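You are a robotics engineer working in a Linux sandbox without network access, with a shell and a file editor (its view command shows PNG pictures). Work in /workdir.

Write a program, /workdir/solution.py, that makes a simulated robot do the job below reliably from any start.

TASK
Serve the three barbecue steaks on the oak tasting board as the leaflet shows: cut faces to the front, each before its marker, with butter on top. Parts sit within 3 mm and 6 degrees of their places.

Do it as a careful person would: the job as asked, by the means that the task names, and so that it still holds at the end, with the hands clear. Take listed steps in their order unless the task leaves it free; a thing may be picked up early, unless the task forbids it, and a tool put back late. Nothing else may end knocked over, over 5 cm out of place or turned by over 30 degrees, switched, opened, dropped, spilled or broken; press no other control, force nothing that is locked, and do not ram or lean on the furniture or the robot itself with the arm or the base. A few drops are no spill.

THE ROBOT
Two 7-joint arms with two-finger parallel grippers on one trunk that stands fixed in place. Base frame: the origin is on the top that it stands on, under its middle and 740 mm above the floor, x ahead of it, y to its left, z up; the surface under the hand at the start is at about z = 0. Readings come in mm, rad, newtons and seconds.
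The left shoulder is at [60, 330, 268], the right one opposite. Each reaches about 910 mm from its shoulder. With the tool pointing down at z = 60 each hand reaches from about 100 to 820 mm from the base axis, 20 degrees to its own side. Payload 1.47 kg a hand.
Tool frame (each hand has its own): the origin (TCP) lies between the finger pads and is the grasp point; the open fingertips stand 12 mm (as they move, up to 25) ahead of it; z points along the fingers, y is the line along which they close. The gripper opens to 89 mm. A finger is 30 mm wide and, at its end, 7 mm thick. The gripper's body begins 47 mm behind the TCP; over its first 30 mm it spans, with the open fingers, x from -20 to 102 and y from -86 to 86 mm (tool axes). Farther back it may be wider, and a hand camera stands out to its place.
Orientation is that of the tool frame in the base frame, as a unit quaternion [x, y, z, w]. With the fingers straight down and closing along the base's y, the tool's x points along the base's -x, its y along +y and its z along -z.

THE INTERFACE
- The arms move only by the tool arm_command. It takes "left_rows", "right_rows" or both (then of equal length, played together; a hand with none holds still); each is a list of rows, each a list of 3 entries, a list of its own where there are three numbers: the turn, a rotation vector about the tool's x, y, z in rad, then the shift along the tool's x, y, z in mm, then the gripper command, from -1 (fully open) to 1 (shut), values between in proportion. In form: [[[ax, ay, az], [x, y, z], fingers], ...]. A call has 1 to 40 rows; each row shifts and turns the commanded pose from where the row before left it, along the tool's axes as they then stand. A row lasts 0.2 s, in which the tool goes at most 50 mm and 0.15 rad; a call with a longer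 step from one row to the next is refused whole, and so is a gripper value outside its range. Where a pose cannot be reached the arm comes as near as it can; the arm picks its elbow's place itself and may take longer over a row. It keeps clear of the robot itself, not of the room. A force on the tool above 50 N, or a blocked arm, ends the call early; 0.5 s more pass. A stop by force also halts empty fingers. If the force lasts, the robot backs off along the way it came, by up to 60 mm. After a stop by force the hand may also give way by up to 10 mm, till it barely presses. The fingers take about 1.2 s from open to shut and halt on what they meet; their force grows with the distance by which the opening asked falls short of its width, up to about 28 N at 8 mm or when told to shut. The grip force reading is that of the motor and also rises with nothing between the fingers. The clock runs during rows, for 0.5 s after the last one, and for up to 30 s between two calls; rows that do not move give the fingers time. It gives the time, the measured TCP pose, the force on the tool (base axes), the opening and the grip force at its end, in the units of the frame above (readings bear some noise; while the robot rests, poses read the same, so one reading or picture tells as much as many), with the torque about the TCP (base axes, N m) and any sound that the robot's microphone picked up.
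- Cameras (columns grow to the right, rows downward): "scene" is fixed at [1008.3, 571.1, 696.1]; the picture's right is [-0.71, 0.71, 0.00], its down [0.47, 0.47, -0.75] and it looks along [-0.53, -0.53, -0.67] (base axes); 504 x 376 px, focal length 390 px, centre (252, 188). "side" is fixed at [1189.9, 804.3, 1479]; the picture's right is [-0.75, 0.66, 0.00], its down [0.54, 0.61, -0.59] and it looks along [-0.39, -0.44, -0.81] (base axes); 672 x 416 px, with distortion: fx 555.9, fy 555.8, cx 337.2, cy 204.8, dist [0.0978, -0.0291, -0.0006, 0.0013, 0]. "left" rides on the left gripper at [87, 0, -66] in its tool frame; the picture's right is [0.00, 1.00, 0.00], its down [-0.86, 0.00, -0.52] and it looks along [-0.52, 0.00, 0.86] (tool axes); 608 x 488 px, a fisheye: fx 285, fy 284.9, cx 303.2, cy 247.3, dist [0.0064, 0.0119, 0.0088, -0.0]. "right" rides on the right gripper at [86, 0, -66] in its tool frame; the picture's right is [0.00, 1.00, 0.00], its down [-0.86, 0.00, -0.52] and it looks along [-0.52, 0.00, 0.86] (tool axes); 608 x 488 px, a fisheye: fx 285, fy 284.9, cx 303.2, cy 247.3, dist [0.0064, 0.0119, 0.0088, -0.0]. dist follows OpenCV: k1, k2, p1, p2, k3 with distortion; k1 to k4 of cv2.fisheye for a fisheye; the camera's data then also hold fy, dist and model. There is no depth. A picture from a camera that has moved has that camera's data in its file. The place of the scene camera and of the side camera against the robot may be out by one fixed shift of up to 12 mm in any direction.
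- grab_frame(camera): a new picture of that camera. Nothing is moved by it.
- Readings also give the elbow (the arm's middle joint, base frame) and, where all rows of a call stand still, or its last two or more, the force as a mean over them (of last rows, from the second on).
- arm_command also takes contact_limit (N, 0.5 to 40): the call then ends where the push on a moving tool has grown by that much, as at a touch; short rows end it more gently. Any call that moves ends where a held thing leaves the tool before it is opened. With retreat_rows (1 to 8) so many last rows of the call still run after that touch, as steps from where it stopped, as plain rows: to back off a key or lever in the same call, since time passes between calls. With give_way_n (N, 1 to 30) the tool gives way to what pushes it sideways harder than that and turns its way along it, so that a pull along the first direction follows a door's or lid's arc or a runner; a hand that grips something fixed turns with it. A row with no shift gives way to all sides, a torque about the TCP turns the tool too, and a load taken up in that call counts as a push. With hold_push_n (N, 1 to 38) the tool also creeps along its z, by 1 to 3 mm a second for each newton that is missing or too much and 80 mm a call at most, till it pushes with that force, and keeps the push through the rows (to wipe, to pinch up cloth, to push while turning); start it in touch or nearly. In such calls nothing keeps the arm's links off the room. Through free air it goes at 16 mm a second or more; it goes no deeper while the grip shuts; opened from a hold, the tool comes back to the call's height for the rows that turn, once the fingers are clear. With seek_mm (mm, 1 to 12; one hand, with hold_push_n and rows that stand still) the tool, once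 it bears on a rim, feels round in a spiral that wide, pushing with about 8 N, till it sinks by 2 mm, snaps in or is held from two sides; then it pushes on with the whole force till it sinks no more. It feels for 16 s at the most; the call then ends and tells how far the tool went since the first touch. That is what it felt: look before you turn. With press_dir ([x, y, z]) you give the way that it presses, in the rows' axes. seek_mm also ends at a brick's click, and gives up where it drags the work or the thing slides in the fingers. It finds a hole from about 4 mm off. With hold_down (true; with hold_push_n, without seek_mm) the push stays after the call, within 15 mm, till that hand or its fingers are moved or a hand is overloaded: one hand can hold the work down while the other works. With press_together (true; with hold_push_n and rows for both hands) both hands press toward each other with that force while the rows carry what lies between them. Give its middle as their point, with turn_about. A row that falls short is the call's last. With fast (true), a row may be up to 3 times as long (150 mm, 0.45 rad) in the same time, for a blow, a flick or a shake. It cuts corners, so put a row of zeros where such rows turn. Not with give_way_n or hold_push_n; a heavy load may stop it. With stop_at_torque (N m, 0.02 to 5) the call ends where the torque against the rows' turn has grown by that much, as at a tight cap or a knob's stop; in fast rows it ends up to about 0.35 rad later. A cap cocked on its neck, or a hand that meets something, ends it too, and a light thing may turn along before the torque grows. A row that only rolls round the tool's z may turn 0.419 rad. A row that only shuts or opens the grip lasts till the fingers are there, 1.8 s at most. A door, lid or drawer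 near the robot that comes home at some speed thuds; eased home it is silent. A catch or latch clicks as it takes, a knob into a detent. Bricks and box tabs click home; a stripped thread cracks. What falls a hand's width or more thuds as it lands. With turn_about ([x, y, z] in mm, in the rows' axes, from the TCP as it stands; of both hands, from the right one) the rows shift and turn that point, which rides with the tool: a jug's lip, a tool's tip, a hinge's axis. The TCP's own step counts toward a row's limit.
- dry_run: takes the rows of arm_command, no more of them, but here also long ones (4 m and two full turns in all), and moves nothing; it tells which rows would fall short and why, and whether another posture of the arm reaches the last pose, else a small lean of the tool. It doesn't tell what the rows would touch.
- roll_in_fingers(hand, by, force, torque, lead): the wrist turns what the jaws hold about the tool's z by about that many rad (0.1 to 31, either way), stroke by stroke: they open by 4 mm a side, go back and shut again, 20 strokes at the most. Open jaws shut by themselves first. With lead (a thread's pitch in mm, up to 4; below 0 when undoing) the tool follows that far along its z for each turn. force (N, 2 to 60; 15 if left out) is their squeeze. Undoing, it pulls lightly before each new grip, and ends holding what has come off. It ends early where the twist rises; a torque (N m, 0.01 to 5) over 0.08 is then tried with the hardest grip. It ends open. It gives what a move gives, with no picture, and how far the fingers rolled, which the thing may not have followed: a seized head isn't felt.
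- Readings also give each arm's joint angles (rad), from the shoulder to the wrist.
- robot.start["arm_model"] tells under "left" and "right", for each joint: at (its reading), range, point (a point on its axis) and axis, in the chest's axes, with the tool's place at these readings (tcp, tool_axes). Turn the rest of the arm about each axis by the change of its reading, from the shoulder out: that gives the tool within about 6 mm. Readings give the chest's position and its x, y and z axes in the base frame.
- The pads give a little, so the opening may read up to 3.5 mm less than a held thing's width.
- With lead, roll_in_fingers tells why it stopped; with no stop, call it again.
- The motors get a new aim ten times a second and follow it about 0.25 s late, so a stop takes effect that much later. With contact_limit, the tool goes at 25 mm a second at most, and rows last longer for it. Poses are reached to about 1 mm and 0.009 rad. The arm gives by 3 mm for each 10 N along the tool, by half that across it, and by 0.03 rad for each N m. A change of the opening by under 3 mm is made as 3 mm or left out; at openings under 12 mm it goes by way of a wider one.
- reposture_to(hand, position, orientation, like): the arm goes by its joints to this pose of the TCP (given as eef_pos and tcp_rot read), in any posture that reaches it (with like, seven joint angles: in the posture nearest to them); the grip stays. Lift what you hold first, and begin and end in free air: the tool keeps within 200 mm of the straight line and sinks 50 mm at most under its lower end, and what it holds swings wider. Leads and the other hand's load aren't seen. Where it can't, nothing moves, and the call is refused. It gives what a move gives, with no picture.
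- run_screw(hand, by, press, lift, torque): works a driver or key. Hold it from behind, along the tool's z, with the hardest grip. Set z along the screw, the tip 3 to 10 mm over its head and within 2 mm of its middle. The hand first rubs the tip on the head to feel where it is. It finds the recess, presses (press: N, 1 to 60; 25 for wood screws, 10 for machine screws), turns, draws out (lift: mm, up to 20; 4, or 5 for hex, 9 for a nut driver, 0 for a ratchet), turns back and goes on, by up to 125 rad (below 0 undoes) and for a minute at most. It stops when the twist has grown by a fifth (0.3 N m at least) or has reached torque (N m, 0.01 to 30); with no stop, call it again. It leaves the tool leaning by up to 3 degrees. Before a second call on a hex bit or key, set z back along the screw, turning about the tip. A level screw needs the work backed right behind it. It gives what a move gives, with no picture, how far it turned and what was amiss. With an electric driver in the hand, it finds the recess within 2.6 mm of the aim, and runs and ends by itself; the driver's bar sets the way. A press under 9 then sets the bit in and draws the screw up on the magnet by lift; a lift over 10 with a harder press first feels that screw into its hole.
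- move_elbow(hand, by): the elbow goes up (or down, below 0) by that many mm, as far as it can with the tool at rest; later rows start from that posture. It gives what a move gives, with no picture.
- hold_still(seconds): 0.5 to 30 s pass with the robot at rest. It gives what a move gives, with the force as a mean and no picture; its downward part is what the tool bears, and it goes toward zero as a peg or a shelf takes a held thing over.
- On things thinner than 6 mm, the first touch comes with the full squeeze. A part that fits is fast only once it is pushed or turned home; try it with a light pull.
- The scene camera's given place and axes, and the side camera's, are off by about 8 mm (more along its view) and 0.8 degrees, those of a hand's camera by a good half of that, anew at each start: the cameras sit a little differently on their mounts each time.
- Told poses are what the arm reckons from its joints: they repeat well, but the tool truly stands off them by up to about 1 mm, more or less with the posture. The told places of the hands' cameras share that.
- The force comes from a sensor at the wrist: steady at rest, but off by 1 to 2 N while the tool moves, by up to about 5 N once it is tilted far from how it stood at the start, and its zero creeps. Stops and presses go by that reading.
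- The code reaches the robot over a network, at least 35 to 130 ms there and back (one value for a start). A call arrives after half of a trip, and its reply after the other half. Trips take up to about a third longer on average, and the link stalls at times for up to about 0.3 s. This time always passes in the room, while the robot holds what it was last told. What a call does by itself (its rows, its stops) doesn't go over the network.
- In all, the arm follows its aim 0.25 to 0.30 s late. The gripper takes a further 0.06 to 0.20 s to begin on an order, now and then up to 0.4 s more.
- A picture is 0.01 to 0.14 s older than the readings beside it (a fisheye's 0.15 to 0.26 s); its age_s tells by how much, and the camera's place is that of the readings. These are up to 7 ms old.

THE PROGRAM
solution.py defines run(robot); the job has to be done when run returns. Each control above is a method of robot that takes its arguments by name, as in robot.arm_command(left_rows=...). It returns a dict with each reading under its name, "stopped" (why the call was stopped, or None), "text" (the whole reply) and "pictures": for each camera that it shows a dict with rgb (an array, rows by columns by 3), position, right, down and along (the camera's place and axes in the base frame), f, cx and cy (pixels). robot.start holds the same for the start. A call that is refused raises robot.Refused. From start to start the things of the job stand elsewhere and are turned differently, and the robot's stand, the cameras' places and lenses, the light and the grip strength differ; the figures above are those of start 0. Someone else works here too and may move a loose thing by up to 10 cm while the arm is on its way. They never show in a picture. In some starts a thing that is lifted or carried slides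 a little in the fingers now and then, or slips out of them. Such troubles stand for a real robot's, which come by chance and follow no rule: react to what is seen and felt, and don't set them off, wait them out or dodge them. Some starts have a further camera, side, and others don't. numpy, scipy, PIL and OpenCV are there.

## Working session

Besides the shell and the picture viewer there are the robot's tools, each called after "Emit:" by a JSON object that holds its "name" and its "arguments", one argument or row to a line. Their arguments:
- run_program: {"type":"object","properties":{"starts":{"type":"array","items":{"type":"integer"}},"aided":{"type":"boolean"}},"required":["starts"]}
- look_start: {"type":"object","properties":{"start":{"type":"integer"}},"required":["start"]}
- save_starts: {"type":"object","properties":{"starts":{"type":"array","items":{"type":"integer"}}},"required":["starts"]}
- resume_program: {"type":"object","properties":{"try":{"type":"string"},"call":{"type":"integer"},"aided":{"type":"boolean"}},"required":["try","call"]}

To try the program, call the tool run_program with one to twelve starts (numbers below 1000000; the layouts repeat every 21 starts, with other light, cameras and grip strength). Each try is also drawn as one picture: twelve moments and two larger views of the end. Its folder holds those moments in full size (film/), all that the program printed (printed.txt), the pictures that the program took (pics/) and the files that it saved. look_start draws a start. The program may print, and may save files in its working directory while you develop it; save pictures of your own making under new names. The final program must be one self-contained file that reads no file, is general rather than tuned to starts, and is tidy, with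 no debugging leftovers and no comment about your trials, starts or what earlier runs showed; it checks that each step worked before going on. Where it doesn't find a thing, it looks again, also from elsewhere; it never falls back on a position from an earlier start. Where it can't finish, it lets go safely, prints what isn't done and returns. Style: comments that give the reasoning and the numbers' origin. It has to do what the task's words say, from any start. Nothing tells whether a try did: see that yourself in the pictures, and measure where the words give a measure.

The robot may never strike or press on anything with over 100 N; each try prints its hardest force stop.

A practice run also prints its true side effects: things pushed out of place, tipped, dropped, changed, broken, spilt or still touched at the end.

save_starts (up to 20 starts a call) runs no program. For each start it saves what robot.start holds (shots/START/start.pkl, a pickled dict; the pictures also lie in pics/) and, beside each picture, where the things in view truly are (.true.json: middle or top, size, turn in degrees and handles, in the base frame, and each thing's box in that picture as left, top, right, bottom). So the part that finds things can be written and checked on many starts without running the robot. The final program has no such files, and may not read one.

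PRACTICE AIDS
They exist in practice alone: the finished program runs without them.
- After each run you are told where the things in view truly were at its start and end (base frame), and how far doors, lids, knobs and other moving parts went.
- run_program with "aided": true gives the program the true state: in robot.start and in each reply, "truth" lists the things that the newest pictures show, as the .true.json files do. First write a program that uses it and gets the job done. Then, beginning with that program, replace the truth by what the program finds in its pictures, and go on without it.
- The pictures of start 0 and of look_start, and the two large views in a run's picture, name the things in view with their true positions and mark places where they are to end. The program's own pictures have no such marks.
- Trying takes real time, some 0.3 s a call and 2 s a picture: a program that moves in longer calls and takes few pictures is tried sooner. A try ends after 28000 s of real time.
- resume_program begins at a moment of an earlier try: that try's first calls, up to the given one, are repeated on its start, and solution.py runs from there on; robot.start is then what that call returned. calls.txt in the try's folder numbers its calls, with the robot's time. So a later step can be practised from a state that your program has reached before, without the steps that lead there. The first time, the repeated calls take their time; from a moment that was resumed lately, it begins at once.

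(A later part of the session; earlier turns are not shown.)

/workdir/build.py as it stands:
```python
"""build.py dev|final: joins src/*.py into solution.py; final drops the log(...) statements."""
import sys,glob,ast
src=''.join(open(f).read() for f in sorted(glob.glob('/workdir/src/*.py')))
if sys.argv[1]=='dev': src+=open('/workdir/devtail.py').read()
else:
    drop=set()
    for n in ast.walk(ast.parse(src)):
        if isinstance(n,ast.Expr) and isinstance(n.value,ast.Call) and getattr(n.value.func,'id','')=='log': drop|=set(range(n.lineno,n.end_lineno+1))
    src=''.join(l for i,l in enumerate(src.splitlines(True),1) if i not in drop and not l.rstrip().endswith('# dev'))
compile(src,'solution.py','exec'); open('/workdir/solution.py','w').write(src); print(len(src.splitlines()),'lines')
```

```bash
cd /workdir && cat src/g_scout.py
```

```text
# ---------------------------------------------------------------- moving about and looking

def camera_at(place, yaw, pitch=0):
    """The tool pose that puts the camera at a place, looking down and along a heading."""
    return shift(*place) @ about(Z, yaw) @ about(Y, pitch) @ DOWN @ shift(*-MOUNT[:3, 3])


class Scout:
    """Knows what is where on the table, moves the arms clear of it, and looks to keep that knowledge true."""

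    def __init__(self, robot, places):
        self.arms = [Arm(robot, side) for side in ("left", "right")]
        self.places = places
        self.things = [slab("table", oblong(1400, 1400, 0), -30, 0)]
        self.lost = [Thing(kind.name, kind) for kind in [LEAFLET, *TRAYS] + [place.kind for place in places]]
        self.board = None

    def others(self, *things):
        return [other for other in self.things if other not in things]

    def parts(self):
        """The parts that are known and not in a hand."""
        return [thing for thing in self.others(*[arm.load for arm in self.arms]) if thing.shape in GRIPS]

    def on_board(self, thing):
        return bool(np.all(abs(moved(inv(self.board.pose), thing.centre)[:2]) < BOARD.high[:2]))

    def nearer_arm(self, place):
        return self.arms[int(place[1] < 0)]

    def obstacles(self, arm):
        """A lost thing may still be about where it was."""
        return Relief(self.others(arm.load) + [thing for thing in self.lost if thing.pose is not None])

    @staticmethod
    def outline(arm):
        """Points on the hand, as it is and as it is told to open, and on what it holds; in the tool's frame."""
        load = [moved(arm.held, arm.load.shape.skin)] if arm.load else []
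        return np.vstack([*hand_points(round(arm.opening)), *hand_points(round(arm.asked)), *load])

    @staticmethod
    def slack(arm):
        """About how far the load can slide down and still be in the fingers."""
        tips = moved(arm.pose, hand_points(round(arm.opening))[0])[:, 2].min()
        return min(moved(arm.pose @ arm.held, arm.load.shape.corners)[:, 2].max() - tips, 34)

    def move(self, arm, goal):
        for other in self.arms:
            if other is not arm and gap(other.pose, other.home)[0] > 20:
                self.cross(other, other.home)
        self.cross(arm, goal)

    def cross(self, arm, goal, fine=False):
        """Goes up, across and down. A load is kept as low as the things on its way allow, so that it falls only a
        little if it slips; an empty hand arches over the tallest parts, which someone may have moved."""
        if not arm.reaches(goal):
            raise Trouble(f"the {arm.side} arm cannot reach {goal[:3, 3].round()}")
        way, points = arm.line(arm.aim, goal), self.outline(arm)
        margin, radius, pace = (2.5, 2, 6) if fine else (max(18, self.slack(arm)), 16, 30) if arm.load else (18, 16, 45)
        along = 10.0 * np.arange(len(way))
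        floor = np.minimum(1.5 * np.minimum(along, along[::-1]), 160) * (arm.load is None)
        if any(thing.shape in TALL for thing in self.lost):
            floor = 160
        heights = way[:, 2, 3] + np.maximum(margin - self.obstacles(arm).room(way, points, radius), 0)
        if not fine:
            heights = np.maximum(heights, floor - (points @ way[:, 2, :3].T).min(0))
        # One smooth hump: no steeper than 45 degrees, and with no dips.
        heights = (heights - abs(along[:, None] - along)).max(1)
        way[:, 2, 3] = np.minimum(np.maximum.accumulate(heights), np.maximum.accumulate(heights[::-1])[::-1])
        legs = [arm.paced(leg, pace) for leg in ([arm.aim, way[0]], way, [way[-1], goal])]
        if fine:
            arm.fly(sum(legs, []))
        else:
            arm.travel(*legs)

    def viewpoint(self, arm, pose):
        """A pose to look from, as near to this one as the things and the arm's reach allow; or None."""
        relief, points = self.obstacles(arm), self.outline(arm)
        outward = unit((pose[:3, 3] - arm.shoulder) * [1, 1, 0])
        for slide in (0, 30, -30, 60, -60, 90, -90, -120, -150):
            there = shift(*slide * outward) @ pose
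            there = shift(z=max(20 - relief.room(there[None], points, 16)[0], 0)) @ there
            if arm.reaches(there, back=0.55):
                return there
        return None

    def look(self, arm, pose=None):
        if pose is not None:
            self.move(arm, pose)
        view = arm.picture()
        view.balance(self.things)
        return view

    def look_from(self, arm, poses):
        poses = [self.viewpoint(arm, pose) for pose in poses]
        return [self.look(arm, pose) for pose in poses if pose is not None]

    def look_over_side(self, arm, nudge=0):
        """Four views from all round the arm's half of the table, from above the leaflet's top."""
        arm.asked, side = OPEN, arm.sign
        return self.look_from(arm, [camera_at((x + nudge, (y - nudge) * side, 350), yaw * side) for x, y, yaw in
                                    ((500, 560, -90), (620, 430, 180), (480, 300, 180), (500, 220, 90))])

    def look_round(self, arm, place, height, turns, slant=10):
        """Views of a place, each from a turn of the wrist and a pitch in degrees, and so far off the vertical."""
        poses = []
        for yaw, pitch in turns:
            heading = arm.bearing(place) + arm.sign * radians(yaw)
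            back = height * np.tan(radians(slant - pitch))
            poses.append(camera_at(place + [-back * cos(heading), -back * sin(heading), height], degrees(heading), pitch))
        if not arm.load:
            arm.asked = OPEN
        return self.look_from(arm, poses)

    def look_over_board(self, arm):
        return self.look_round(arm, self.board.centre, 295, ((55, 0), (140, 15), (225, -15), (305, 0)))

    def survey(self):
        """Finds the table and the board, calibrates both cameras on the board, then finds all else."""
        for arm in self.arms:
            arm.glide(shift(z=max(0, 300 - arm.pose[2, 3])) @ arm.pose, 40)
            arm.reposture(arm.home, arm.posture(arm.home))
        views = []
        for nudge in (0, 30, 60):
            views += [view for arm in self.arms for view in self.look_over_side(arm, nudge)]
            for view in views:
                view.expect([])
            self.things = wide_area(views, "table", -30, 0, 0) or self.things[:1]
            for self.board in search([BOARD], views, self.things):
                rounds = [(arm, self.look_over_board(arm)) for arm in self.arms[::-1]]
                if all([len(some) > 2 and calibrate(arm, some, self.board, self.things) for arm, some in rounds]):
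                    views += [view for _, some in rounds for view in some]
                    self.things.append(self.board)
                    for view in views:
                        view.expect(self.things)
                    self.things += wide_area(views, "cloth", 0, 60, 18)
                    self.find(views)
                    return
        self.board = None
        raise Trouble("the board was not found")

    def seats(self, kind):
        """The poses in which a kind may rest in its places. A marker has play enough in its slot to lean."""
        leans = [shift(z=8) @ about(X, angle) @ shift(z=-8) for angle in ((0, -3, 3) if kind in MARKERS else (0,))]
        return [(self.board.pose @ place.pose @ rock, not place.on) for place in self.places if place.kind is kind for rock in leans]

    def find(self, views, region=EVERYWHERE):
        """Looks for all lost things in some views."""
        found = []
        for new in search([thing.shape for thing in self.lost], views, self.things, region):
            found.append(next(thing for thing in self.lost if thing.shape is new.shape))
            found[-1].pose = new.pose
            self.lost.remove(found[-1])
        self.things += found
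        for thing in found:
            if thing.shape in GRIPS:
                refit(thing, best_views(views, thing.centre, 5), self.things, self.seats(thing.shape), (3, 2, 2))
            elif thing.shape is LEAFLET:
                for arm in self.arms:
                    arm.fence = moved(thing.pose, LEAFLET_EDGES)
        log("find", found=found, lost=[thing.name for thing in self.lost], views=views)

    def lose(self, thing):
        thing.checked = False
        if thing in self.things:
            self.things.remove(thing)
            self.lost.append(thing)

    def look_again(self):
        """Looks for what is lost: first round where it was last, then over the whole table."""
        for thing in list(self.lost):
            if thing in self.lost and thing.pose is not None:
                place = thing.centre * [1, 1, 0]
                views = self.look_round(self.nearer_arm(place), place, 270, ((60, 0), (140, 10), (220, -15), (300, 0)))
                self.find(views, (place[:2] - 200, place[:2] + 200))
        if self.lost:
            nudge = RANDOM.uniform(0, 60)
            self.find([view for arm in self.arms for view in self.look_over_side(arm, nudge) + self.look_over_board(arm)])

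    def see_board(self, arm, views):
        """Fits the board anew, with all that rides on it: the arms' errors vary from place to place, and the
        board slides under a push of some 8 N. False if it had to be looked for."""
        riders = [thing for thing in self.parts() if self.on_board(thing)]
        seen = Thing(BOARD.name, BOARD, self.board.pose)
        share = fit(seen, views, self.others(self.board), (3, 3, 0.7, 0.2, 0.2, 0.6), (10, 6, 4, 3, 2))
        log("board", share=share, moved=inv(self.board.pose) @ seen.pose)
        if share < 0.35:
            found = search([BOARD], self.look_over_board(arm), self.others(self.board, *riders))
            if not found:
                raise Trouble("the board is not where it was")
            # Filled pockets no longer tell which way round it lies, but nobody turns it right round.
            seen.pose = min((spun(BOARD, found[0].pose, angle) for angle in (0, 180)), key=lambda pose: gap(pose, self.board.pose)[1])
        change = seen.pose @ inv(self.board.pose)
        for thing in riders + [self.board]:
            thing.pose = change @ thing.pose
        return share >= 0.35

    def close_poses(self, arm, thing, tool):
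        """Two poses to see a part from: just above a pose of the tool, and with an upright hand to one side."""
        pads = hand_points(round(arm.asked))[0]
        rise = max(40, 14 - Relief([thing]).room(tool[None], pads, 16)[0])
        upright = shift(*tool[:3, 3]) @ turn(swing(tool[:3, 2], -Z)) @ shift(*-tool[:3, 3]) @ tool
        wishes = [upright @ shift(-back, side, -rise - 50) for back in (50, 0) for side in (85, -85)]
        asides = [(gap(wish, pose)[0] // 20, k, pose) for k, wish in enumerate(wishes)
                  if (pose := self.viewpoint(arm, wish)) is not None]
        return [shift(z=rise) @ tool] + [pose for _, _, pose in sorted(asides)[:1]]

    def examine(self, arm, thing, views):
        """Fits a part to close views, and gives it up for lost if they do not show it."""
        if not views or self.on_board(thing) and not self.see_board(arm, views):
            raise Trouble(f"the {thing.name} could not be checked")
        kind, others, seats = thing.shape, self.others(thing), self.seats(thing.shape)
        for view in views:
            view.expect(others)

        def mark(guess):
            return refit(guess, views, others, seats) + 0.2 * odds(guess, views), guess

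        # From afar, a small part's tilt can be taken wrongly, so it is also looked for afresh.
        guesses = [mark(Thing(kind.name, kind, thing.pose))]
        if not (guesses[0][0] > 0.5 and any(kind.off(guesses[0][1].pose, seat)[0] < 3 for seat, _ in seats)):
            guesses += map(mark, search([kind], views, others, (thing.centre[:2] - 30, thing.centre[:2] + 30)))
        best, guess = max(guesses, key=lambda item: item[0])
        log("examine", thing=guess, marks=[item[0] for item in guesses], odds=[odds(guess, [view]) for view in views],
            change=kind.off(guess.pose, thing.pose), at=inv(self.board.pose) @ guess.pose, views=views,
            names=[odds(Thing(other.name, other, guess.pose), views) for family in FAMILIES if kind in family for other in family])
        # Glossy parts mirror the board and the hand casts a shadow, so colours count only where they flatly disagree.
        if best < (0.25 if kind in TALL else 0.35) or min(odds(guess, [view]) for view in views) < -1.2:
            self.lose(thing)
            raise Trouble(f"the {thing.name} is not where it was")
        thing.pose, thing.checked = guess.pose, True
        if kind is BUTTER:
            turn_flecks_up(thing, views)

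    def examine_from_round(self, thing):
        """A close look at a part from three sides, low enough to see an upright face."""
        arm = self.nearer_arm(thing.centre)
        self.examine(arm, thing, self.look_round(arm, thing.centre, 150, ((70, 0), (180, 0), (290, 0)), slant=35))

    def review(self):
        """Looks over the board and marks the parts on it that may have been disturbed."""
        arm = self.nearer_arm(self.board.centre)
        views = self.look_over_board(arm)
        if not self.see_board(arm, views):
            views = self.look_over_board(arm)
        for thing in filter(self.on_board, self.parts()):
            seen = Thing(thing.name, thing.shape, thing.pose)
            share = fit(seen, views, self.others(thing), (2, 2, 0.05, 0.01, 0.01, 3), (5, 3, 2))
            distance, angle = thing.shape.off(seen.pose, thing.pose)
            log("review", thing=thing.name, share=share, distance=distance, angle=angle, views=views)
            if share < 0.2 or distance > 1.8 or angle > 4:
                thing.checked = False
```

```bash
cd /workdir && cat src/h_cook.py; cat devtail.py
```

```text
# ---------------------------------------------------------------- the job

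class Place:
    """Where a part belongs on the board, the height of the rim that it has to pass, and what it lies on."""

    def __init__(self, kind, x, y, z, rim=BOARD_TOP, on=None):
        self.kind, self.pose, self.rim, self.on = kind, shift(x, y, z), rim, on
        # The task allows 3 mm and 6 degrees. Part of that is kept for the error of seeing, less where a pocket
        # leaves the part under a mm of play anyway.
        self.limits = (2.2, 4.5) if on else (2.6, 5.2)


def leaflet_places():
    """The leaflet's steps in their order. Its columns run from rare to well done, each with a marker behind
    and a dip in front; the butter sits in the middle of the steak's top, 5 mm behind that of the dish."""
    dishes = [Place(DISH, x, 12, 15) for x in COLUMNS]
    steaks = [Place(kind, x, 12, 20, 33, on) for kind, x, on in zip(STEAKS, COLUMNS, dishes)]
    butter = [Place(BUTTER, x, 17, 48.5, 48.5, on) for x, on in zip(COLUMNS, steaks)]
    markers = [Place(kind, x, 86, 6) for kind, x in zip(MARKERS, COLUMNS)]
    dips = [Place(kind, x, -74, 14) for kind, x in zip(DIPS, COLUMNS)]
    tools = [Place(BOTTLE, 124, 72, 6), Place(MILL, 124, 0, 8), Place(BRUSH, 124, -68, 0)]
    return dishes + steaks + butter + markers + dips + tools


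class Cook(Scout):
    """Serves the places one by one."""

    def __init__(self, robot):
        super().__init__(robot, leaflet_places())
        self.troubles = Trouble, robot.Refused

    def nearest(self, place, within):
        """The part of the right kind that is so near to a place, or None."""
        goal = self.board.pose @ place.pose
        offs = {thing: place.kind.off(thing.pose, goal)[0] for thing in self.parts() if thing.shape is place.kind}
        return min((thing for thing in offs if offs[thing] < within), key=offs.get, default=None)

    def served(self, place):
        """The part that was seen to sit in a place, or None."""
        thing = self.board and self.nearest(place, place.limits[0])
        square = thing and place.kind.off(thing.pose, self.board.pose @ place.pose)[1] < place.limits[1]
        return thing if square and thing.checked else None

    # ------------------------------------------------------------ choosing what to move

    def burden(self, thing, *ignored):
        """The topmost part that lies on a thing or in its room, or None."""
        points = moved(thing.pose, (thing.shape.skin - thing.shape.middle) * 0.85 + thing.shape.middle)
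        above = [other for other in self.parts() if other not in (thing, *ignored) and other.centre[2] > thing.pose[2, 3]
                 and np.any(ground(points, [other]) > points[:, 2] + 2)]
        return max(above, key=lambda other: other.centre[2], default=None)

    def holds_on(self, thing, *ignored):
        return Holds(thing.shape, thing.shape.equivalents(thing.pose), self.others(thing, *ignored))

    def aside(self, thing):
        """A route that clears a part out of the way, or first what lies on it."""
        thing = self.burden(thing) or thing
        return detour(thing, self.holds_on(thing), self.others(thing), self.arms)

    def plan(self, place, favourite=None):
        """The next move toward serving a place: straight there if that is easy, else whatever is best."""
        kind, goal = place.kind, self.board.pose @ place.pose
        there, taken = self.nearest(place, 15), [self.nearest(other, 15) for other in self.places]
        spare = [there] if there else [thing for thing in self.parts() if thing.shape is kind and thing not in taken]
        if not spare:
            raise Stuck(f"no {kind.name} was found")
        beneath = [self.served(below) for below in (place.on, place.on and place.on.on) if below]
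        stray = self.burden(Thing(kind.name, kind, goal), there, *beneath)
        if stray:
            return self.aside(stray)
        direct, options = [], []
        for thing in spare:
            burden = self.burden(thing, *beneath)
            if burden:
                direct.append(self.aside(burden).plus(4))
            else:
                picks, goals = self.holds_on(thing), Holds(kind, kind.equivalents(goal), self.others(thing), lean_cost=1)
                direct.append(Route(thing, picks, goals, self.arms, place).plus(-1.5 * (thing is favourite)))
                options.append((thing, picks, goals))
        if cheapest(direct).cost < 6:
            return cheapest(direct)
        routes = direct
        for thing, picks, goals in options:
            routes.append(detour(thing, picks, self.others(thing), self.arms, goals, goal))
            # The bottle and the mill stand firmly anywhere, so they may make room for the hand.
            for tall in self.parts():
                if tall.shape in (BOTTLE, MILL) and tall not in (thing, *taken) and norm(tall.centre - thing.centre) < 250:
                    freed = self.holds_on(thing, tall)
                    then = Route(thing, freed, goals, self.arms).cost
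                    if then == np.inf:
                        then = detour(thing, freed, self.others(thing, tall), self.arms, goals, goal).cost
                    routes.append(self.aside(tall).plus(then + REGRIP))
        return cheapest(routes)

    # ------------------------------------------------------------ handling

    def pick(self, route):
        """Takes a part that the hand is already over."""
        arm, grip, thing, tool = route.arm, route.grip, route.thing, route.start @ route.tool
        self.cross(arm, shift(z=arm.aim[2, 3] - tool[2, 3]) @ tool, fine=True)
        arm.trim(tool, np.zeros(3), 0.5)
        thing.checked = False
        if not arm.feel(arm.pose[2, 3] - tool[2, 3], 4, 5) and arm.pose[2, 3] > tool[2, 3] + 1.5:
            arm.rise(40)
            arm.shunned.append(tool)
            raise Trouble(f"the fingers met something on their way to the {thing.name}")
        arm.trim(tool, np.zeros(3), 0.4)
        arm.grip(grip.shut)
        log("grip", thing=thing, miss=(inv(tool) @ arm.pose)[:3, 3], opening=arm.opening, squeeze=arm.squeeze, force=arm.force)
        if not grip.holds(arm.opening):
            self.let_go(arm, grip)
            arm.shunned.append(tool)
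            raise Trouble(f"the fingers did not close on the {thing.name}")
        # The jaws have centred the part and turned its faces square to them.
        held = inv(arm.pose) @ route.start
        held = turn(swing(held[:3, :3] @ route.tool[:3, 1], Y)) @ held
        held[1, 3] -= moved(held, grip.centre)[1]
        arm.load, arm.held = thing, held

    @staticmethod
    def let_go(arm, grip):
        arm.load = None
        arm.grip(grip.wide)
        arm.rise(20)

    def sight(self, arm, grip, view, sideways):
        """Sees how far the part has slid along the jaws. It slides downward, so it can only be off sideways if it
        was turned over or pushed meanwhile; one view tells that less surely, and it has to fit clearly better."""
        thing, others = arm.load, self.others(arm.load)
        frame = arm.pose @ shift(*moved(arm.held, grip.centre))
        frame = frame @ turn(Y * atan2(-frame[2, 0], -frame[2, 2]))  # z as nearly downward as the jaws allow

        def fitted(x, z, play, reaches, belief):
            guess = Thing(thing.name, thing.shape, frame @ shift(x, 0, z) @ inv(frame) @ thing.pose)
            return belief * fit(guess, [view], others, (play, 0.01, 4, 0.01, 0.01, 0.01), reaches, frame), guess.pose

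        guesses = [fitted(0, 0, 0.01, (2.5, 2), 1)]
        guesses += [fitted(0, z, 0.01, (5, 3, 2), 0.9) for z in np.arange(2, self.slack(arm), 3)]
        if sideways:
            guesses += [fitted(x, z, 4, (8, 5, 3, 2), 0.75) for x in range(-12, 13, 6) for z in (0, 6, 12)]
        best = int(np.argmax([share for share, _ in guesses]))
        log("sight", thing=thing, marks=[guesses[0][0], guesses[best][0]], slid=(inv(frame) @ guesses[best][1] @ inv(thing.pose) @ frame)[:3, 3],
            sideways=sideways, held=arm.held, views=[view])
        thing.pose = guesses[best][1]
        arm.held = inv(arm.pose) @ thing.pose

    def lower(self, arm, grip, goal, depth):
        """Lowers the held part to its goal, which lies so deep under a rim; gives the height that it is short of it."""
        def left():
            if not grip.holds(arm.opening):
                raise Trouble("the fingers have lost their hold")
            return arm.load.pose[2, 3] - goal[2, 3]

        tool = goal @ inv(arm.held)
        self.cross(arm, shift(z=max(left(), depth + 5)) @ tool, fine=True)
        if not arm.feel(left() - depth - 5, 4, 4) and left() > depth + 7:
            return left()
        arm.trim(tool, arm.held[:3, 3], 0.25)
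        log("lower", miss=(arm.load.pose[:3, 3] - goal[:3, 3]), depth=depth)
        # Soft food is brought to its height and no farther; anything else till it is felt to rest.
        arm.feel(left() + (0 if grip.soft else 10), 3, 1.5)
        log("felt", left=left(), force=arm.force, stopped=bool(arm.stopped))
        if depth and not grip.soft:
            # A firm push lets the rounded foot find its way; it stays under what would slide the board.
            if left() > 2:
                arm.feel(left() + 3, 7, 1)
                log("pressed", left=left(), force=arm.force, stopped=bool(arm.stopped))
            if depth / 2 < left() < depth + 3:
                arm.seek(4)
                log("sought", left=left(), force=arm.force, off=arm.load.pose[:3, 3] - goal[:3, 3])
        return left()

    def put(self, route, local, sideways):
        """Carries the held part to the route's goal, given in the board's frame if it is a place, and lets go."""
        arm, grip, thing, place = route.arm, route.grip, route.thing, route.place
        depth = place.rim - place.pose[2, 3] if place else 0

        def goal():
            return self.board.pose @ local if place else route.goal

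        for _ in range(3):
            # From a little way back, the part's foot is not seen against the rim that it has to enter.
            tool, height = goal() @ inv(arm.held), depth + max(15, self.slack(arm))
            hover = shift(*height * Z - 15 * unit(tool[:3, 0] * [1, 1, 0])) @ tool
            if not arm.reaches(hover) or self.obstacles(arm).room(hover[None], self.outline(arm), 8)[0] < 5:
                hover = shift(z=height + 10) @ tool
            view = self.look(arm, hover)
            if not grip.holds(arm.opening):
                raise Trouble("the fingers have lost their hold")
            before = arm.held
            self.sight(arm, grip, view, sideways)
            if (not place or self.see_board(arm, [view])) and gap(before, arm.held)[0] < 8:
                break
        # On a free spot, an early touch only shows a slide that the camera missed.
        if self.lower(arm, grip, goal(), depth) > (max(depth / 2, 3.5) if place else 15):
            raise Trouble(f"the {thing.name} did not go down to its place")
        tool = arm.aim
        thing.pose = goal()
        self.let_go(arm, grip)
        return tool

    def carry(self, route):
        """Brings the part that was just taken to its goal; failing that, it is set down where it came from."""
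        arm, grip, thing = route.arm, route.grip, route.thing
        local, grasped = inv(self.board.pose) @ route.goal, arm.held
        turned_over = lean(route.goal @ inv(route.start)) > 45
        for attempt in range(5):
            try:
                arm.rise(20)
                if attempt < 3 and grip.holds(arm.opening):
                    arm.held = grasped  # a slide that was seen wrongly must not spoil the next attempt
                    return self.put(route, local, (turned_over, False, True)[attempt])
                self.move(arm, shift(z=60) @ route.start @ inv(arm.held))
                break
            except self.troubles as trouble:
                log("trouble", text=str(trouble), opening=arm.opening, thing=thing)
                arm.note(arm.robot.hold_still(seconds=0.5))
                if arm.opening < grip.shut + 0.6:
                    self.lose(thing)
                    self.let_go(arm, grip)
                    raise Trouble(f"the {thing.name} slipped out of the fingers") from trouble
                print(trouble)
        arm.feel(moved(thing.pose, thing.shape.corners)[:, 2].min(), 3, 3)
        self.let_go(arm, grip)
        arm.shunned.append(route.goal @ route.tool)
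        raise Trouble(f"the {thing.name} was set down again")

    def straighten(self, route, tool):
        """A marker may tip against the side of its slot as it is let go; pinching it once more stands it up."""
        arm, grip, thing = route.arm, route.grip, route.thing
        arm.asked, thing.checked = grip.wide + 4, False
        self.move(arm, shift(z=45) @ tool)
        arm.trim(tool, np.zeros(3), 0.5)
        if arm.feel(45, 4, 5):
            arm.trim(tool, np.zeros(3), 0.3)
            arm.grip(grip.shut)
            thing.pose = self.board.pose @ route.place.pose
        self.let_go(arm, grip)

    def step(self, place):
        """One move toward serving a place: look closely, plan again with what was seen, take, put and check."""
        doubtful = self.nearest(place, 15)
        if doubtful and not doubtful.checked:
            return self.examine_from_round(doubtful)
        route, seen = self.plan(place), None
        for _ in range(5):
            if route.cost == np.inf:
                if route.thing.checked:
                    raise Stuck(f"there is no way to move the {route.thing.name}")
                return self.examine_from_round(route.thing)
            arm, thing, tool = route.arm, route.thing, route.start @ route.tool
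            log("route", thing=thing, cost=route.cost, arm=arm.side, tool=tool, to=route.goal @ route.tool, width=route.grip.width, direct=bool(route.place))
            if seen and seen[:3] == (arm, thing, route.grip) and np.all(np.less(gap(seen[3], tool), (12, 35))):
                break
            if thing.shape is BUTTER and lean(thing.pose) > 60 and not thing.checked:
                self.examine_from_round(thing)
            else:
                arm.asked = route.grip.wide
                self.examine(arm, thing, [self.look(arm, pose) for pose in self.close_poses(arm, thing, tool)[::-1]])
                seen = arm, thing, route.grip, tool
            if self.served(place):
                return None
            route = self.plan(place, thing)
        else:
            raise Trouble(f"the views of the {route.thing.name} do not agree")
        self.pick(route)
        tool = self.carry(route)
        for retries in (3, 2, 1, 0):
            self.examine(arm, thing, [self.look(arm, pose) for pose in self.close_poses(arm, thing, tool)])
            if not (retries and route.place and thing.shape in MARKERS and self.nearest(place, 4) and lean(thing.pose) > 3):
                return None
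            self.straighten(route, tool)

    def serve(self, place):
        """Several moves may go to one place, since a part may have to be turned over or something cleared away."""
        lost, troubles = len(self.lost), 0
        for _ in range(10):
            try:
                if len(self.lost) > lost:
                    self.look_again()
                    self.review()
                lost = len(self.lost)
                if self.served(place) or place.on and not self.served(place.on):
                    return
                self.step(place)
            except self.troubles as trouble:
                print(trouble)
                log("trouble", text=str(trouble))
                troubles += 1
                if isinstance(trouble, Stuck) or troubles > 4:
                    return

    def work(self):
        try:
            self.survey()
            for _ in range(4):
                if self.lost:
                    self.look_again()
                for place in self.places:
                    self.serve(place)
                self.review()
                if all(map(self.served, self.places)):
                    break
        except self.troubles as trouble:
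            print(trouble)
        for arm in self.arms:
            try:
                self.cross(arm, arm.home)
            except self.troubles as trouble:
                print(trouble)
        undone = [place.kind.name for place in self.places if not self.served(place)]
        print("Not in place: " + ", ".join(undone) if undone else "All parts are in their places.")


def run(robot):
    Cook(robot).work()


# ---- dev only
import pickle as _pk, time as _tm, traceback as _tb
_DEV = dict(n=0, cook=None, robot=None, t0=_tm.time(), calls=0, sim=0, truth=[])
def _fmt(v):
    if isinstance(v, Thing): return v.name + ('@' + _fmt(v.pose) if v.pose is not None else '')
    if isinstance(v, np.ndarray) and v.shape == (4, 4): return '(' + _fmt(v[:3, 3]) + _fmt(np.degrees(turn_of(v))) + ')'
    if isinstance(v, np.ndarray): return '[' + ' '.join(f'{x:.1f}' for x in v.ravel()) + ']'
    if isinstance(v, View): return f'#{v.number}'
    if isinstance(v, (list, tuple)): return '[' + ', '.join(map(_fmt, v)) + ']'
    if isinstance(v, (float, np.floating)): return f'{v:.2f}'
    return str(v)
def _state():
    c = _DEV['cook']
    return dict(things=[(t.name, t.pose, t.shape.corners if t.name in ('table', 'cloth') else None) for t in c.things], mounts={a.side: a.mount for a in c.arms})
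def _plain(v):
    return (v.name, v.pose) if isinstance(v, Thing) else v.number if isinstance(v, View) else [_plain(x) for x in v] if isinstance(v, (list, tuple)) else v
def log(tag, **kw):
    with open('log.txt', 'a') as f: print(f"{_DEV['calls']} {_DEV['sim']:.0f}s {tag}", *[f'{k}={_fmt(v)}' for k, v in kw.items()], file=f)
    with open('events.pkl', 'ab') as f:
        _pk.dump(dict(tag=tag, call=_DEV['calls'], state=_state(), truth=_DEV['truth'], **{k: _plain(v) for k, v in kw.items()}), f)
class _Rec:
    def __init__(s, r): s.r = r; s.start = r.start; s.Refused = r.Refused
    def __getattr__(s, name):
        def call(**kw):
            rep = getattr(s.r, name)(**kw); _DEV['calls'] += 1; _DEV['sim'] = rep.get('time_s', _DEV['sim']); _DEV['truth'] = rep.get('truth', _DEV['truth'])
            _DEV['last'] = rep
            with open('calls.pkl', 'ab') as f: _pk.dump((name, kw, {k: v for k, v in rep.items() if k != 'pictures'}), f)
            if rep.get('stopped') and 'contact_limit' not in kw or 'sound' in rep.get('text', '').lower():
                with open('log.txt', 'a') as f: print(_DEV['calls'], 'REPLY', rep.get('stopped'), [l for l in rep['text'].splitlines() if 'sound' in l.lower()], file=f)
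            return rep
        return call
_init = View.__init__
def _vinit(s, picture, arm):
    _init(s, picture, arm); s.number = _DEV['n']; _DEV['n'] += 1
    p = {k: v for k, v in picture.items() if k != 'rgb'}
    with open('views.pkl', 'ab') as f: _pk.dump(dict(p, png=cv2.imencode('.png', s.rgb)[1], tool=arm.pose, side=arm.side, opening=arm.opening, call=_DEV['calls'], state=_state(), truth=_DEV['truth']), f)
View.__init__ = _vinit
_cinit = Cook.__init__
def _ci(s, robot): _DEV['cook'] = s; _cinit(s, robot)
Cook.__init__ = _ci
_run = run
def run(robot):
    _pk.dump({k: v for k, v in robot.start.items() if k != 'pictures'}, open('start.pkl', 'wb'))
    try: _run(_Rec(robot))
    except Exception: print('\n'.join(l[:140] for l in _tb.format_exc().splitlines() if '^^' not in l and '~~' not in l)[-900:])
    print(f"real {_tm.time() - _DEV['t0']:.0f}s cpu {_tm.process_time():.0f}s sim {_DEV['sim']:.0f}s calls {_DEV['calls']} pics {_DEV['n']}")
import os as _os, json as _js
if _os.path.exists('/workdir/drop.json'):
    _J = _js.load(open('/workdir/drop.json')); _todo = list(_J['drop']); _rng = np.random.default_rng(int(_tm.time() * 1000) % 99999)
    _lp = leaflet_places
    def _serve(s, place, _old=Cook.serve):
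        if any(w in place.kind.name for w in _J['only']): _old(s, place)
    def _served(s, place, _old=Cook.served):
        return _old(s, place) if any(w in place.kind.name for w in _J['only']) else True
    if _J['only']: Cook.serve, Cook.served = _serve, _served
    def _travel(s, up, across, down, _old=Arm.travel):
        if s.load and s.load.name in _todo and len(across) > 4:
            _todo.remove(s.load.name); s.fly(up + across[:int(len(across) * _rng.uniform(*_J['at']))]); w = s.asked
            s.grip(min(89, s.opening + 14)); s.grip(w); log('inject', thing=s.load); raise Trouble('injected drop')
        _old(s, up, across, down)
    Arm.travel = _travel
```

```bash
cd /workdir && mv drop.json drop_off.json && python build.py final && awk 'length>130' solution.py | wc -l
```

```text
1883 lines
3
```

Emit:
{"name": "run_program", "arguments": {
  "starts": [106,108]
}}

```text
start 106: the program ran to its end; ended at 1155 s after 771 calls; force stops 0; side effects: none; picture: runs/019_start106/film.png
truly, at the start (base frame, mm): oak tasting board middle [514.0, 38.0, 11.0], turned -14.0 degrees; cast iron dish middle [517.0, -447.0, 18.0], turned 161.0 degrees; rare steak middle [550.0, 320.0, 24.0], turned 90.0 degrees; herb butter round middle [659.0, 446.0, 12.0], turned 98.0 degrees; rare marker middle [417.0, -248.0, 43.0], turned 90.0 degrees; barbecue sauce dip middle [628.0, -327.0, 25.0], turned 90.0 degrees; cast iron dish middle [515.0, -328.0, 18.0], turned 90.0 degrees; medium steak middle [550.0, 400.0, 24.0], turned 90.0 degrees; herb butter round middle [650.0, 265.0, 16.0], turned 15.0 degrees; medium marker middle [418.0, -408.0, 43.0], turned 90.0 degrees; chili flakes dip middle [627.0, -247.0, 25.0], turned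 90.0 degrees; cast iron dish middle [514.0, -248.0, 18.0], turned 90.0 degrees; well done steak middle [550.0, 240.0, 24.0], turned 90.0 degrees; herb butter round middle [354.0, 398.0, 7.0], turned 84.0 degrees; well done marker middle [418.0, -328.0, 43.0], turned 90.0 degrees; horseradish dip middle [682.0, -405.0, 25.0], turned -25.0 degrees
truly, at the end (base frame, mm): oak tasting board middle [514.0, 38.0, 11.0], turned -14.0 degrees; cast iron dish middle [554.0, 41.0, 24.0], turned 165.0 degrees; rare steak middle [398.0, 80.0, 34.0], turned -14.0 degrees; herb butter round middle [555.0, 45.0, 55.0], turned 22.0 degrees; rare marker middle [418.0, 152.0, 38.0], turned -15.0 degrees; barbecue sauce dip middle [378.0, -3.0, 30.0], turned 146.0 degrees; cast iron dish middle [399.0, 81.0, 24.0], turned 166.0 degrees; medium steak middle [476.0, 59.0, 34.0], turned -14.0 degrees; herb butter round middle [400.0, 84.0, 55.0], turned -22.0 degrees; medium marker middle [496.0, 133.0, 38.0], turned 166.0 degrees; chili flakes dip middle [455.0, -22.0, 30.0], turned 140.0 degrees; cast iron dish middle [476.0, 60.0, 24.0], turned 165.0 degrees; well done steak middle [554.0, 40.0, 34.0], turned -14.0 degrees; herb butter round middle [478.0, 64.0, 55.0], turned 11.0 degrees; well done marker middle [572.0, 112.0, 38.0], turned -15.0 degrees; horseradish dip middle [533.0, -42.0, 30.0], turned 35.0 degrees
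All parts are in their places.

start 108: the program ran to its end; ended at 1058 s after 702 calls; force stops 0; side effects: none; picture: runs/019_start108/film.png
truly, at the start (base frame, mm): oak tasting board middle [532.0, -5.0, 11.0], turned 97.0 degrees; cast iron dish middle [572.0, -407.0, 18.0], turned 76.0 degrees; rare steak middle [562.0, 321.0, 24.0], turned 92.0 degrees; herb butter round middle [673.0, 220.0, 16.0], turned 119.0 degrees; rare marker middle [415.0, -240.0, 43.0], turned 90.0 degrees; barbecue sauce dip middle [625.0, -320.0, 25.0], turned 90.0 degrees; cast iron dish middle [512.0, -320.0, 18.0], turned 90.0 degrees; medium steak middle [559.0, 400.0, 24.0], turned 92.0 degrees; herb butter round middle [677.0, 357.0, 16.0], turned 31.0 degrees; medium marker middle [415.0, -400.0, 43.0], turned 90.0 degrees; chili flakes dip middle [600.0, -248.0, 25.0], turned 105.0 degrees; cast iron dish middle [512.0, -240.0, 18.0], turned 90.0 degrees; well done steak middle [565.0, 241.0, 24.0], turned 92.0 degrees; herb butter round middle [354.0, 332.0, 7.0], turned -44.0 degrees; well done marker middle [415.0, -320.0, 43.0], turned 90.0 degrees; horseradish dip middle [675.0, -475.0, 16.0], turned 70.0 degrees
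truly, at the end (base frame, mm): oak tasting board middle [532.0, -5.0, 11.0], turned 97.0 degrees; cast iron dish middle [516.0, 30.0, 24.0], turned 97.0 degrees; rare steak middle [535.0, -128.0, 34.0], turned 97.0 degrees; herb butter round middle [520.0, -50.0, 55.0], turned 80.0 degrees; rare marker middle [462.0, -138.0, 38.0], turned 97.0 degrees; barbecue sauce dip middle [621.0, -117.0, 30.0], turned 109.0 degrees; cast iron dish middle [536.0, -128.0, 24.0], turned 97.0 degrees; medium steak middle [525.0, -49.0, 34.0], turned 98.0 degrees; herb butter round middle [512.0, 30.0, 55.0], turned 36.0 degrees; medium marker middle [452.0, -57.0, 38.0], turned -83.0 degrees; chili flakes dip middle [610.0, -38.0, 30.0], turned 119.0 degrees; cast iron dish middle [525.0, -49.0, 24.0], turned 97.0 degrees; well done steak middle [515.0, 31.0, 34.0], turned 97.0 degrees; herb butter round middle [530.0, -129.0, 55.0], turned -77.0 degrees; well done marker middle [443.0, 21.0, 38.0], turned 97.0 degrees; horseradish dip middle [600.0, 42.0, 30.0], turned 126.0 degrees
All parts are in their places.
```

View /workdir/runs/019_start106/film.png

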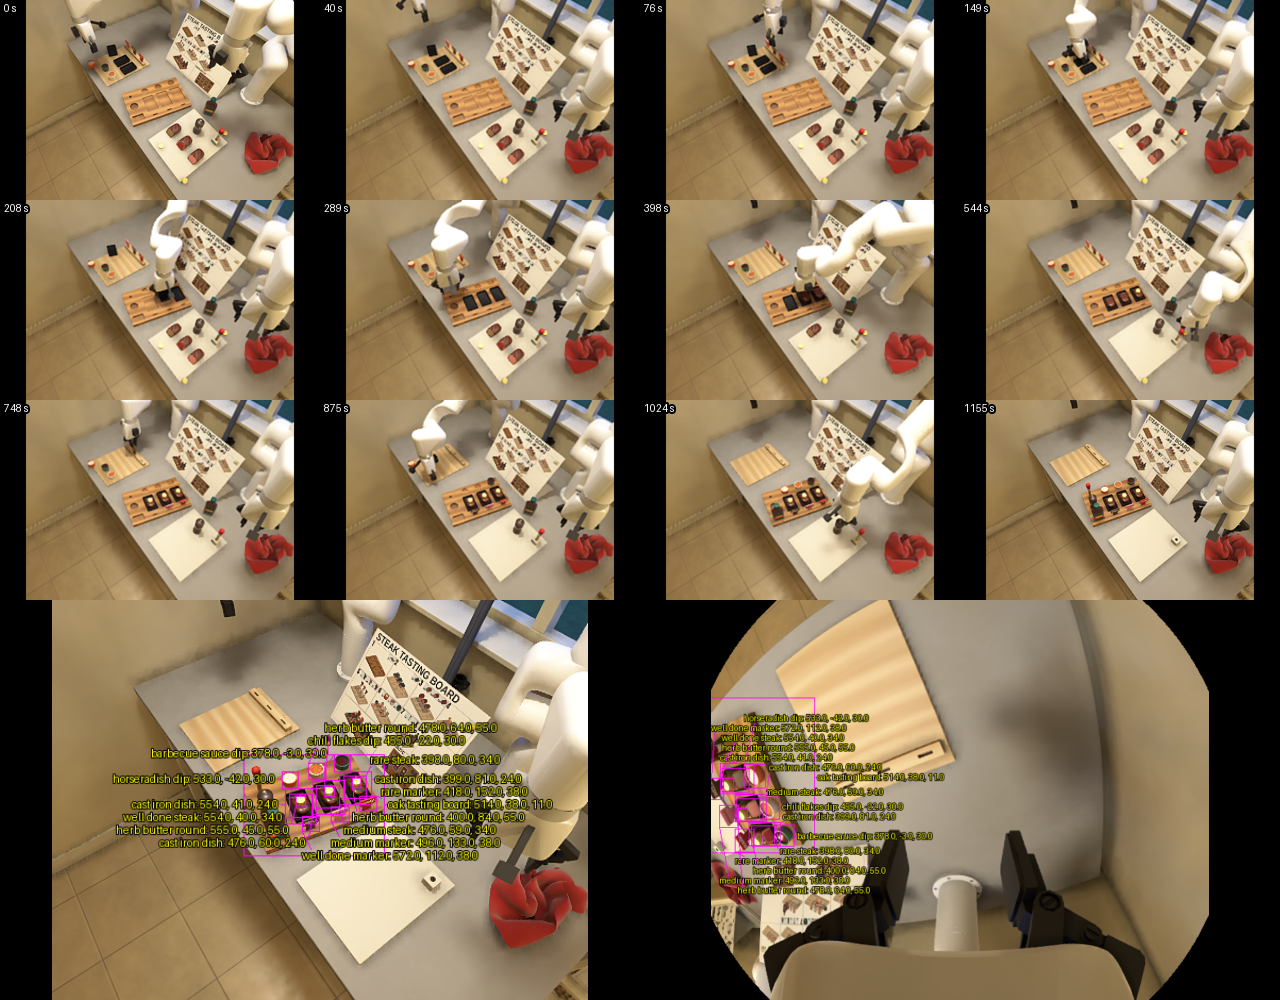

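```bash
cd /workdir; ls runs/019_start106 runs/019_start106/film; cat ck.py; cat t42.py; cat mock.py | head -120
```

```text
runs/019_start106:
calls.txt
film
film.png
pics
printed.txt
solution.py

runs/019_start106/film:
00_0s.png
01_40s.png
02_76s.png
03_149s.png
04_208s.png
05_289s.png
06_398s.png
07_544s.png
08_748s.png
09_875s.png
10_1024s.png
11_1155s.png
"""ck.py RUN...: worst final errors against the truth (aided runs), and where the board moved"""
from rd import *
P=leaflet_places(); ZC={'dish':24,'steak':34,'butter':55,'marker':38,'dip':30}
for d in sorted(sum([glob.glob(f'runs/{a}*') for a in sys.argv[1:]],[])):
    E=many(d+'/events.pkl'); T=E[-1]['truth']; st=E[-1]['state']['things']; b=[x for x in T if 'board' in x['name']][0]
    seen=[p for n,p,c in st if n=='board'][0]; yaw=degrees(atan2(seen[1,0],seen[0,0])); B=shift(*b['centre'])@about(Z,yaw)@shift(z=-11); out={}
    for p in P[:15]:
        f=p.kind.name.split()[-1]; goal=moved(B,np.r_[p.pose[:2,3],ZC[f]]); t=true_of(T,p.kind.name,goal)
        if t is None: out[f]=(99,99); continue
        a=abs(degrees(wrapped(radians(t['yaw']-yaw)*max(p.kind.fold,1))))/max(p.kind.fold,1)*(p.kind.fold>0)
        out[f]=np.maximum(out.get(f,(0,0)),(norm(t['centre']-goal),np.hypot(a,t['tilt'])))
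    mv=[]; last=None
    for e in E:
        b=[x for x in e['truth'] if 'board' in x['name']]
        if b:
            c=np.array(b[0]['centre'])
            if last is not None and norm(c-last)>1.5: mv.append(f"{e['call']}:{e['tag']}:{norm(c-last):.0f}")
            last=c
    print(d[5:],' '.join(f'{f} {v[0]:.1f}/{v[1]:.0f}' for f,v in out.items()),'board',mv)
"""replays examine/find events of fallen parts with the tumbled search"""
from rd import *
R=Run(sys.argv[1]); k=0; done=set()
for e in R.E:
    if e['tag']=='inject': done.add(e['thing'][0]); last=e['thing'][0]
    if e['tag'] not in('examine','find') or not done or len(e['views'])>5: continue
    n=e['thing'][0] if e['tag']=='examine' else last
    if n not in done or sys.argv[2] not in n: continue
    kind=KINDS[n]; T=R.things(e['state']); O=[t for t in T if t.name!=n]; V=[R.view(i) for i in e['views']]; t=true_of(e['truth'],n,np.zeros(3))
    c=moved(e['thing'][1],kind.middle) if e['tag']=='examine' else np.mean([v.eye[:3,3] for v in V],0); r=30 if e['tag']=='examine' else 200; s=''
    if t and t['tilt']<6: continue
    for fallen in(False,True):
        t0=time.time(); F=search([kind],V,O,(c[:2]-r,c[:2]+r),fallen)
        if F: f=F[0]; sh=refit(f,V,O+F); s+=f" | {sh:.2f} {odds(f,V):.1f} {f.centre.round()} l{lean(f.pose):.0f} n{f.pose[2,1]:.1f} {time.time()-t0:.0f}s"
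        else: s+=' | none'
    print(e['call'],e['tag'][0],n[:6],t and (t['centre'],t['tilt']),s); k+=1
    if k>9: break
# kinematic mock: planner + logic on the 21 layouts, vision stubbed
exec(open('/workdir/dv.py').read())
VERB='-v' in sys.argv
def log(tag,**kw):
    if tag=='route': M.last=kw
    if tag=='trouble': print('  TROUBLE',kw['text'])
class Mock:
    class Refused(Exception): pass
    def __init__(s,start):
        s.start=dict(start); s.r={k:v for k,v in start.items() if k!='pictures'}; s.r['stopped']=None
        s.k={h:Arm(s,h) for h in('left','right')}; s.t=0; s.minroom=(1e9,''); s.bad=[]; s.nrep=0; s.j2=0; s.j7=0
    def reply(s):
        for h,a in s.k.items():
            s.r[h+'_eef_pos']=a.pose[:3,3].tolist(); s.r[h+'_tcp_rot']=Rotation.from_matrix(a.pose[:3,:3]).as_quat().tolist(); s.r[h+'_joint angles']=a.joints.tolist(); s.r[h+'_opening']=a.opening
        return dict(s.r)
    def watch(s,h):
        a=s.k[h]; c=[x for x in s.cook.arms if x.side==h][0]; a.fence=c.fence; r=a.elbow_room(a.joints); s.minroom=min(s.minroom,(r,f'{h} {s.last["thing"].name if s.last else ""} {a.pose[:3,3].round()} q{a.joints.round(2)}'))
        s.j2=min(s.j2,a.joints[1]); s.j7=max(s.j7,abs(a.joints[6]))
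        e=gap(a.chain(a.joints)[0],a.pose)
        if e[0]>4 or abs(a.joints[6])>3.03: s.bad.append(f'{h} short {e[0]:.0f} at {a.pose[:3,3].round()} q{a.joints.round(2)}')
    def arm_command(s,left_rows=None,right_rows=None,contact_limit=None,**kw):
        h='left' if left_rows else 'right'; a=s.k[h]; c=[x for x in s.cook.arms if x.side==h][0]; s.r['stopped']=None; rows=left_rows or right_rows; assert len(rows)<=40
        for t,d,g in rows:
            assert norm(t)<=.15 and norm(d)<=50 and -1<=g<=1,(t,d,g)
            new=a.pose@shift(*d)@turn(t); s.t+=.2
            if contact_limit and c.load and (new@c.held)[2,3]<s.goalz:
                a.pose=shift(z=s.goalz-(new@c.held)[2,3])@new; s.r['stopped']='touch'; break
            a.pose=new; a.joints=a.drift(a.joints,[a.pose]); s.watch(h); w=(1-g)/2*89; G=s.grip
            a.opening=(G.shut+1.7 if G.soft else G.width) if G and abs(w-G.shut)<.01 else w
        s.t+=.6; return s.reply()
    def hold_still(s,seconds): s.t+=seconds; s.r['stopped']=None; return s.reply()
    def reposture_to(s,hand,position,orientation,like):
        a=s.k[hand]; a.pose=shift(*position); a.pose[:3,:3]=Rotation.from_quat(orientation).as_matrix(); a.joints=a.drift(np.array(like),[a.pose]*3); s.nrep+=1; s.t+=1; return s.reply()
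class C(Cook):
    def survey(s):
        for arm in s.arms: arm.reposture(arm.home,arm.posture(arm.home))
        n=[len(s.look_over_side(a)) for a in s.arms]; s.board=[t for t in T if t.name=='board'][0]; s.things=[T[0],s.board]
        for a in s.arms: M.k[a.side].fence=a.fence=moved([t for t in T if t.name=='leaflet'][0].pose,LEAFLET_EDGES)
        n+=[len(s.look_over_board(a)) for a in s.arms[::-1]]
        if sum(n)<16: print('  views',n)
        s.things=list(T); s.lost=[]
    def look(s,arm,pose=None):
        if pose is not None: s.move(arm,pose)
        M.t+=1; return 1
    def examine(s,arm,thing,views):
        if len(views)<2: print('  few views',thing.name,len(views))
        thing.checked=True
        if thing.shape is BUTTER and 20<lean(thing.pose)<60 and thing in s.moved: thing.pose=shift(*thing.centre[:2],ground(thing.centre[None],s.others(thing))[0])
    def sight(s,*a): pass
    def see_board(s,*a): return True
    def review(s): s.look_over_board(s.nearer_arm(s.board.centre))
    def lower(s,arm,grip,goal,depth): M.goalz=goal[2,3]; return super().lower(arm,grip,goal,depth)
    def pick(s,rt):
        M.grip=rt.grip; s.moved.append(rt.thing)
        if VERB or rt.cost>2.5 or not rt.place: OUT.append(f"{rt.thing.name} {rt.cost:.1f} {rt.arm.side[0]} {180-lean(rt.start@rt.tool):.0f}/{180-lean(rt.goal@rt.tool):.0f} w{rt.grip.width}"+('' if rt.place else f' ->{rt.goal[0,3]:.0f},{rt.goal[1,3]:.0f} l{lean(rt.goal):.0f}'))
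        super().pick(rt)
for n in [int(a) for a in sys.argv[1:] if a!='-v']:
    V,A,D,T=loadfound(n); t0=time.time(); OUT=[]
    for t in T:
        if t.shape in GRIPS: refit(t,best_views(V,t.centre,5),T,(),(3,2,2))
    M=Mock(D['start']); M.grip=None; M.last=None; c=M.cook=C(M); c.moved=[]; c.work()
    print(n,f'cpu {time.time()-t0:.0f}s sim {M.t:.0f}s rep {M.nrep} j2 {M.j2:.2f} j7 {M.j7:.2f} room {M.minroom[0]:.0f}',M.minroom[1] if M.minroom[0]<8 else '','|',' | '.join(OUT),len(M.bad),M.bad[:2],flush=True)
```

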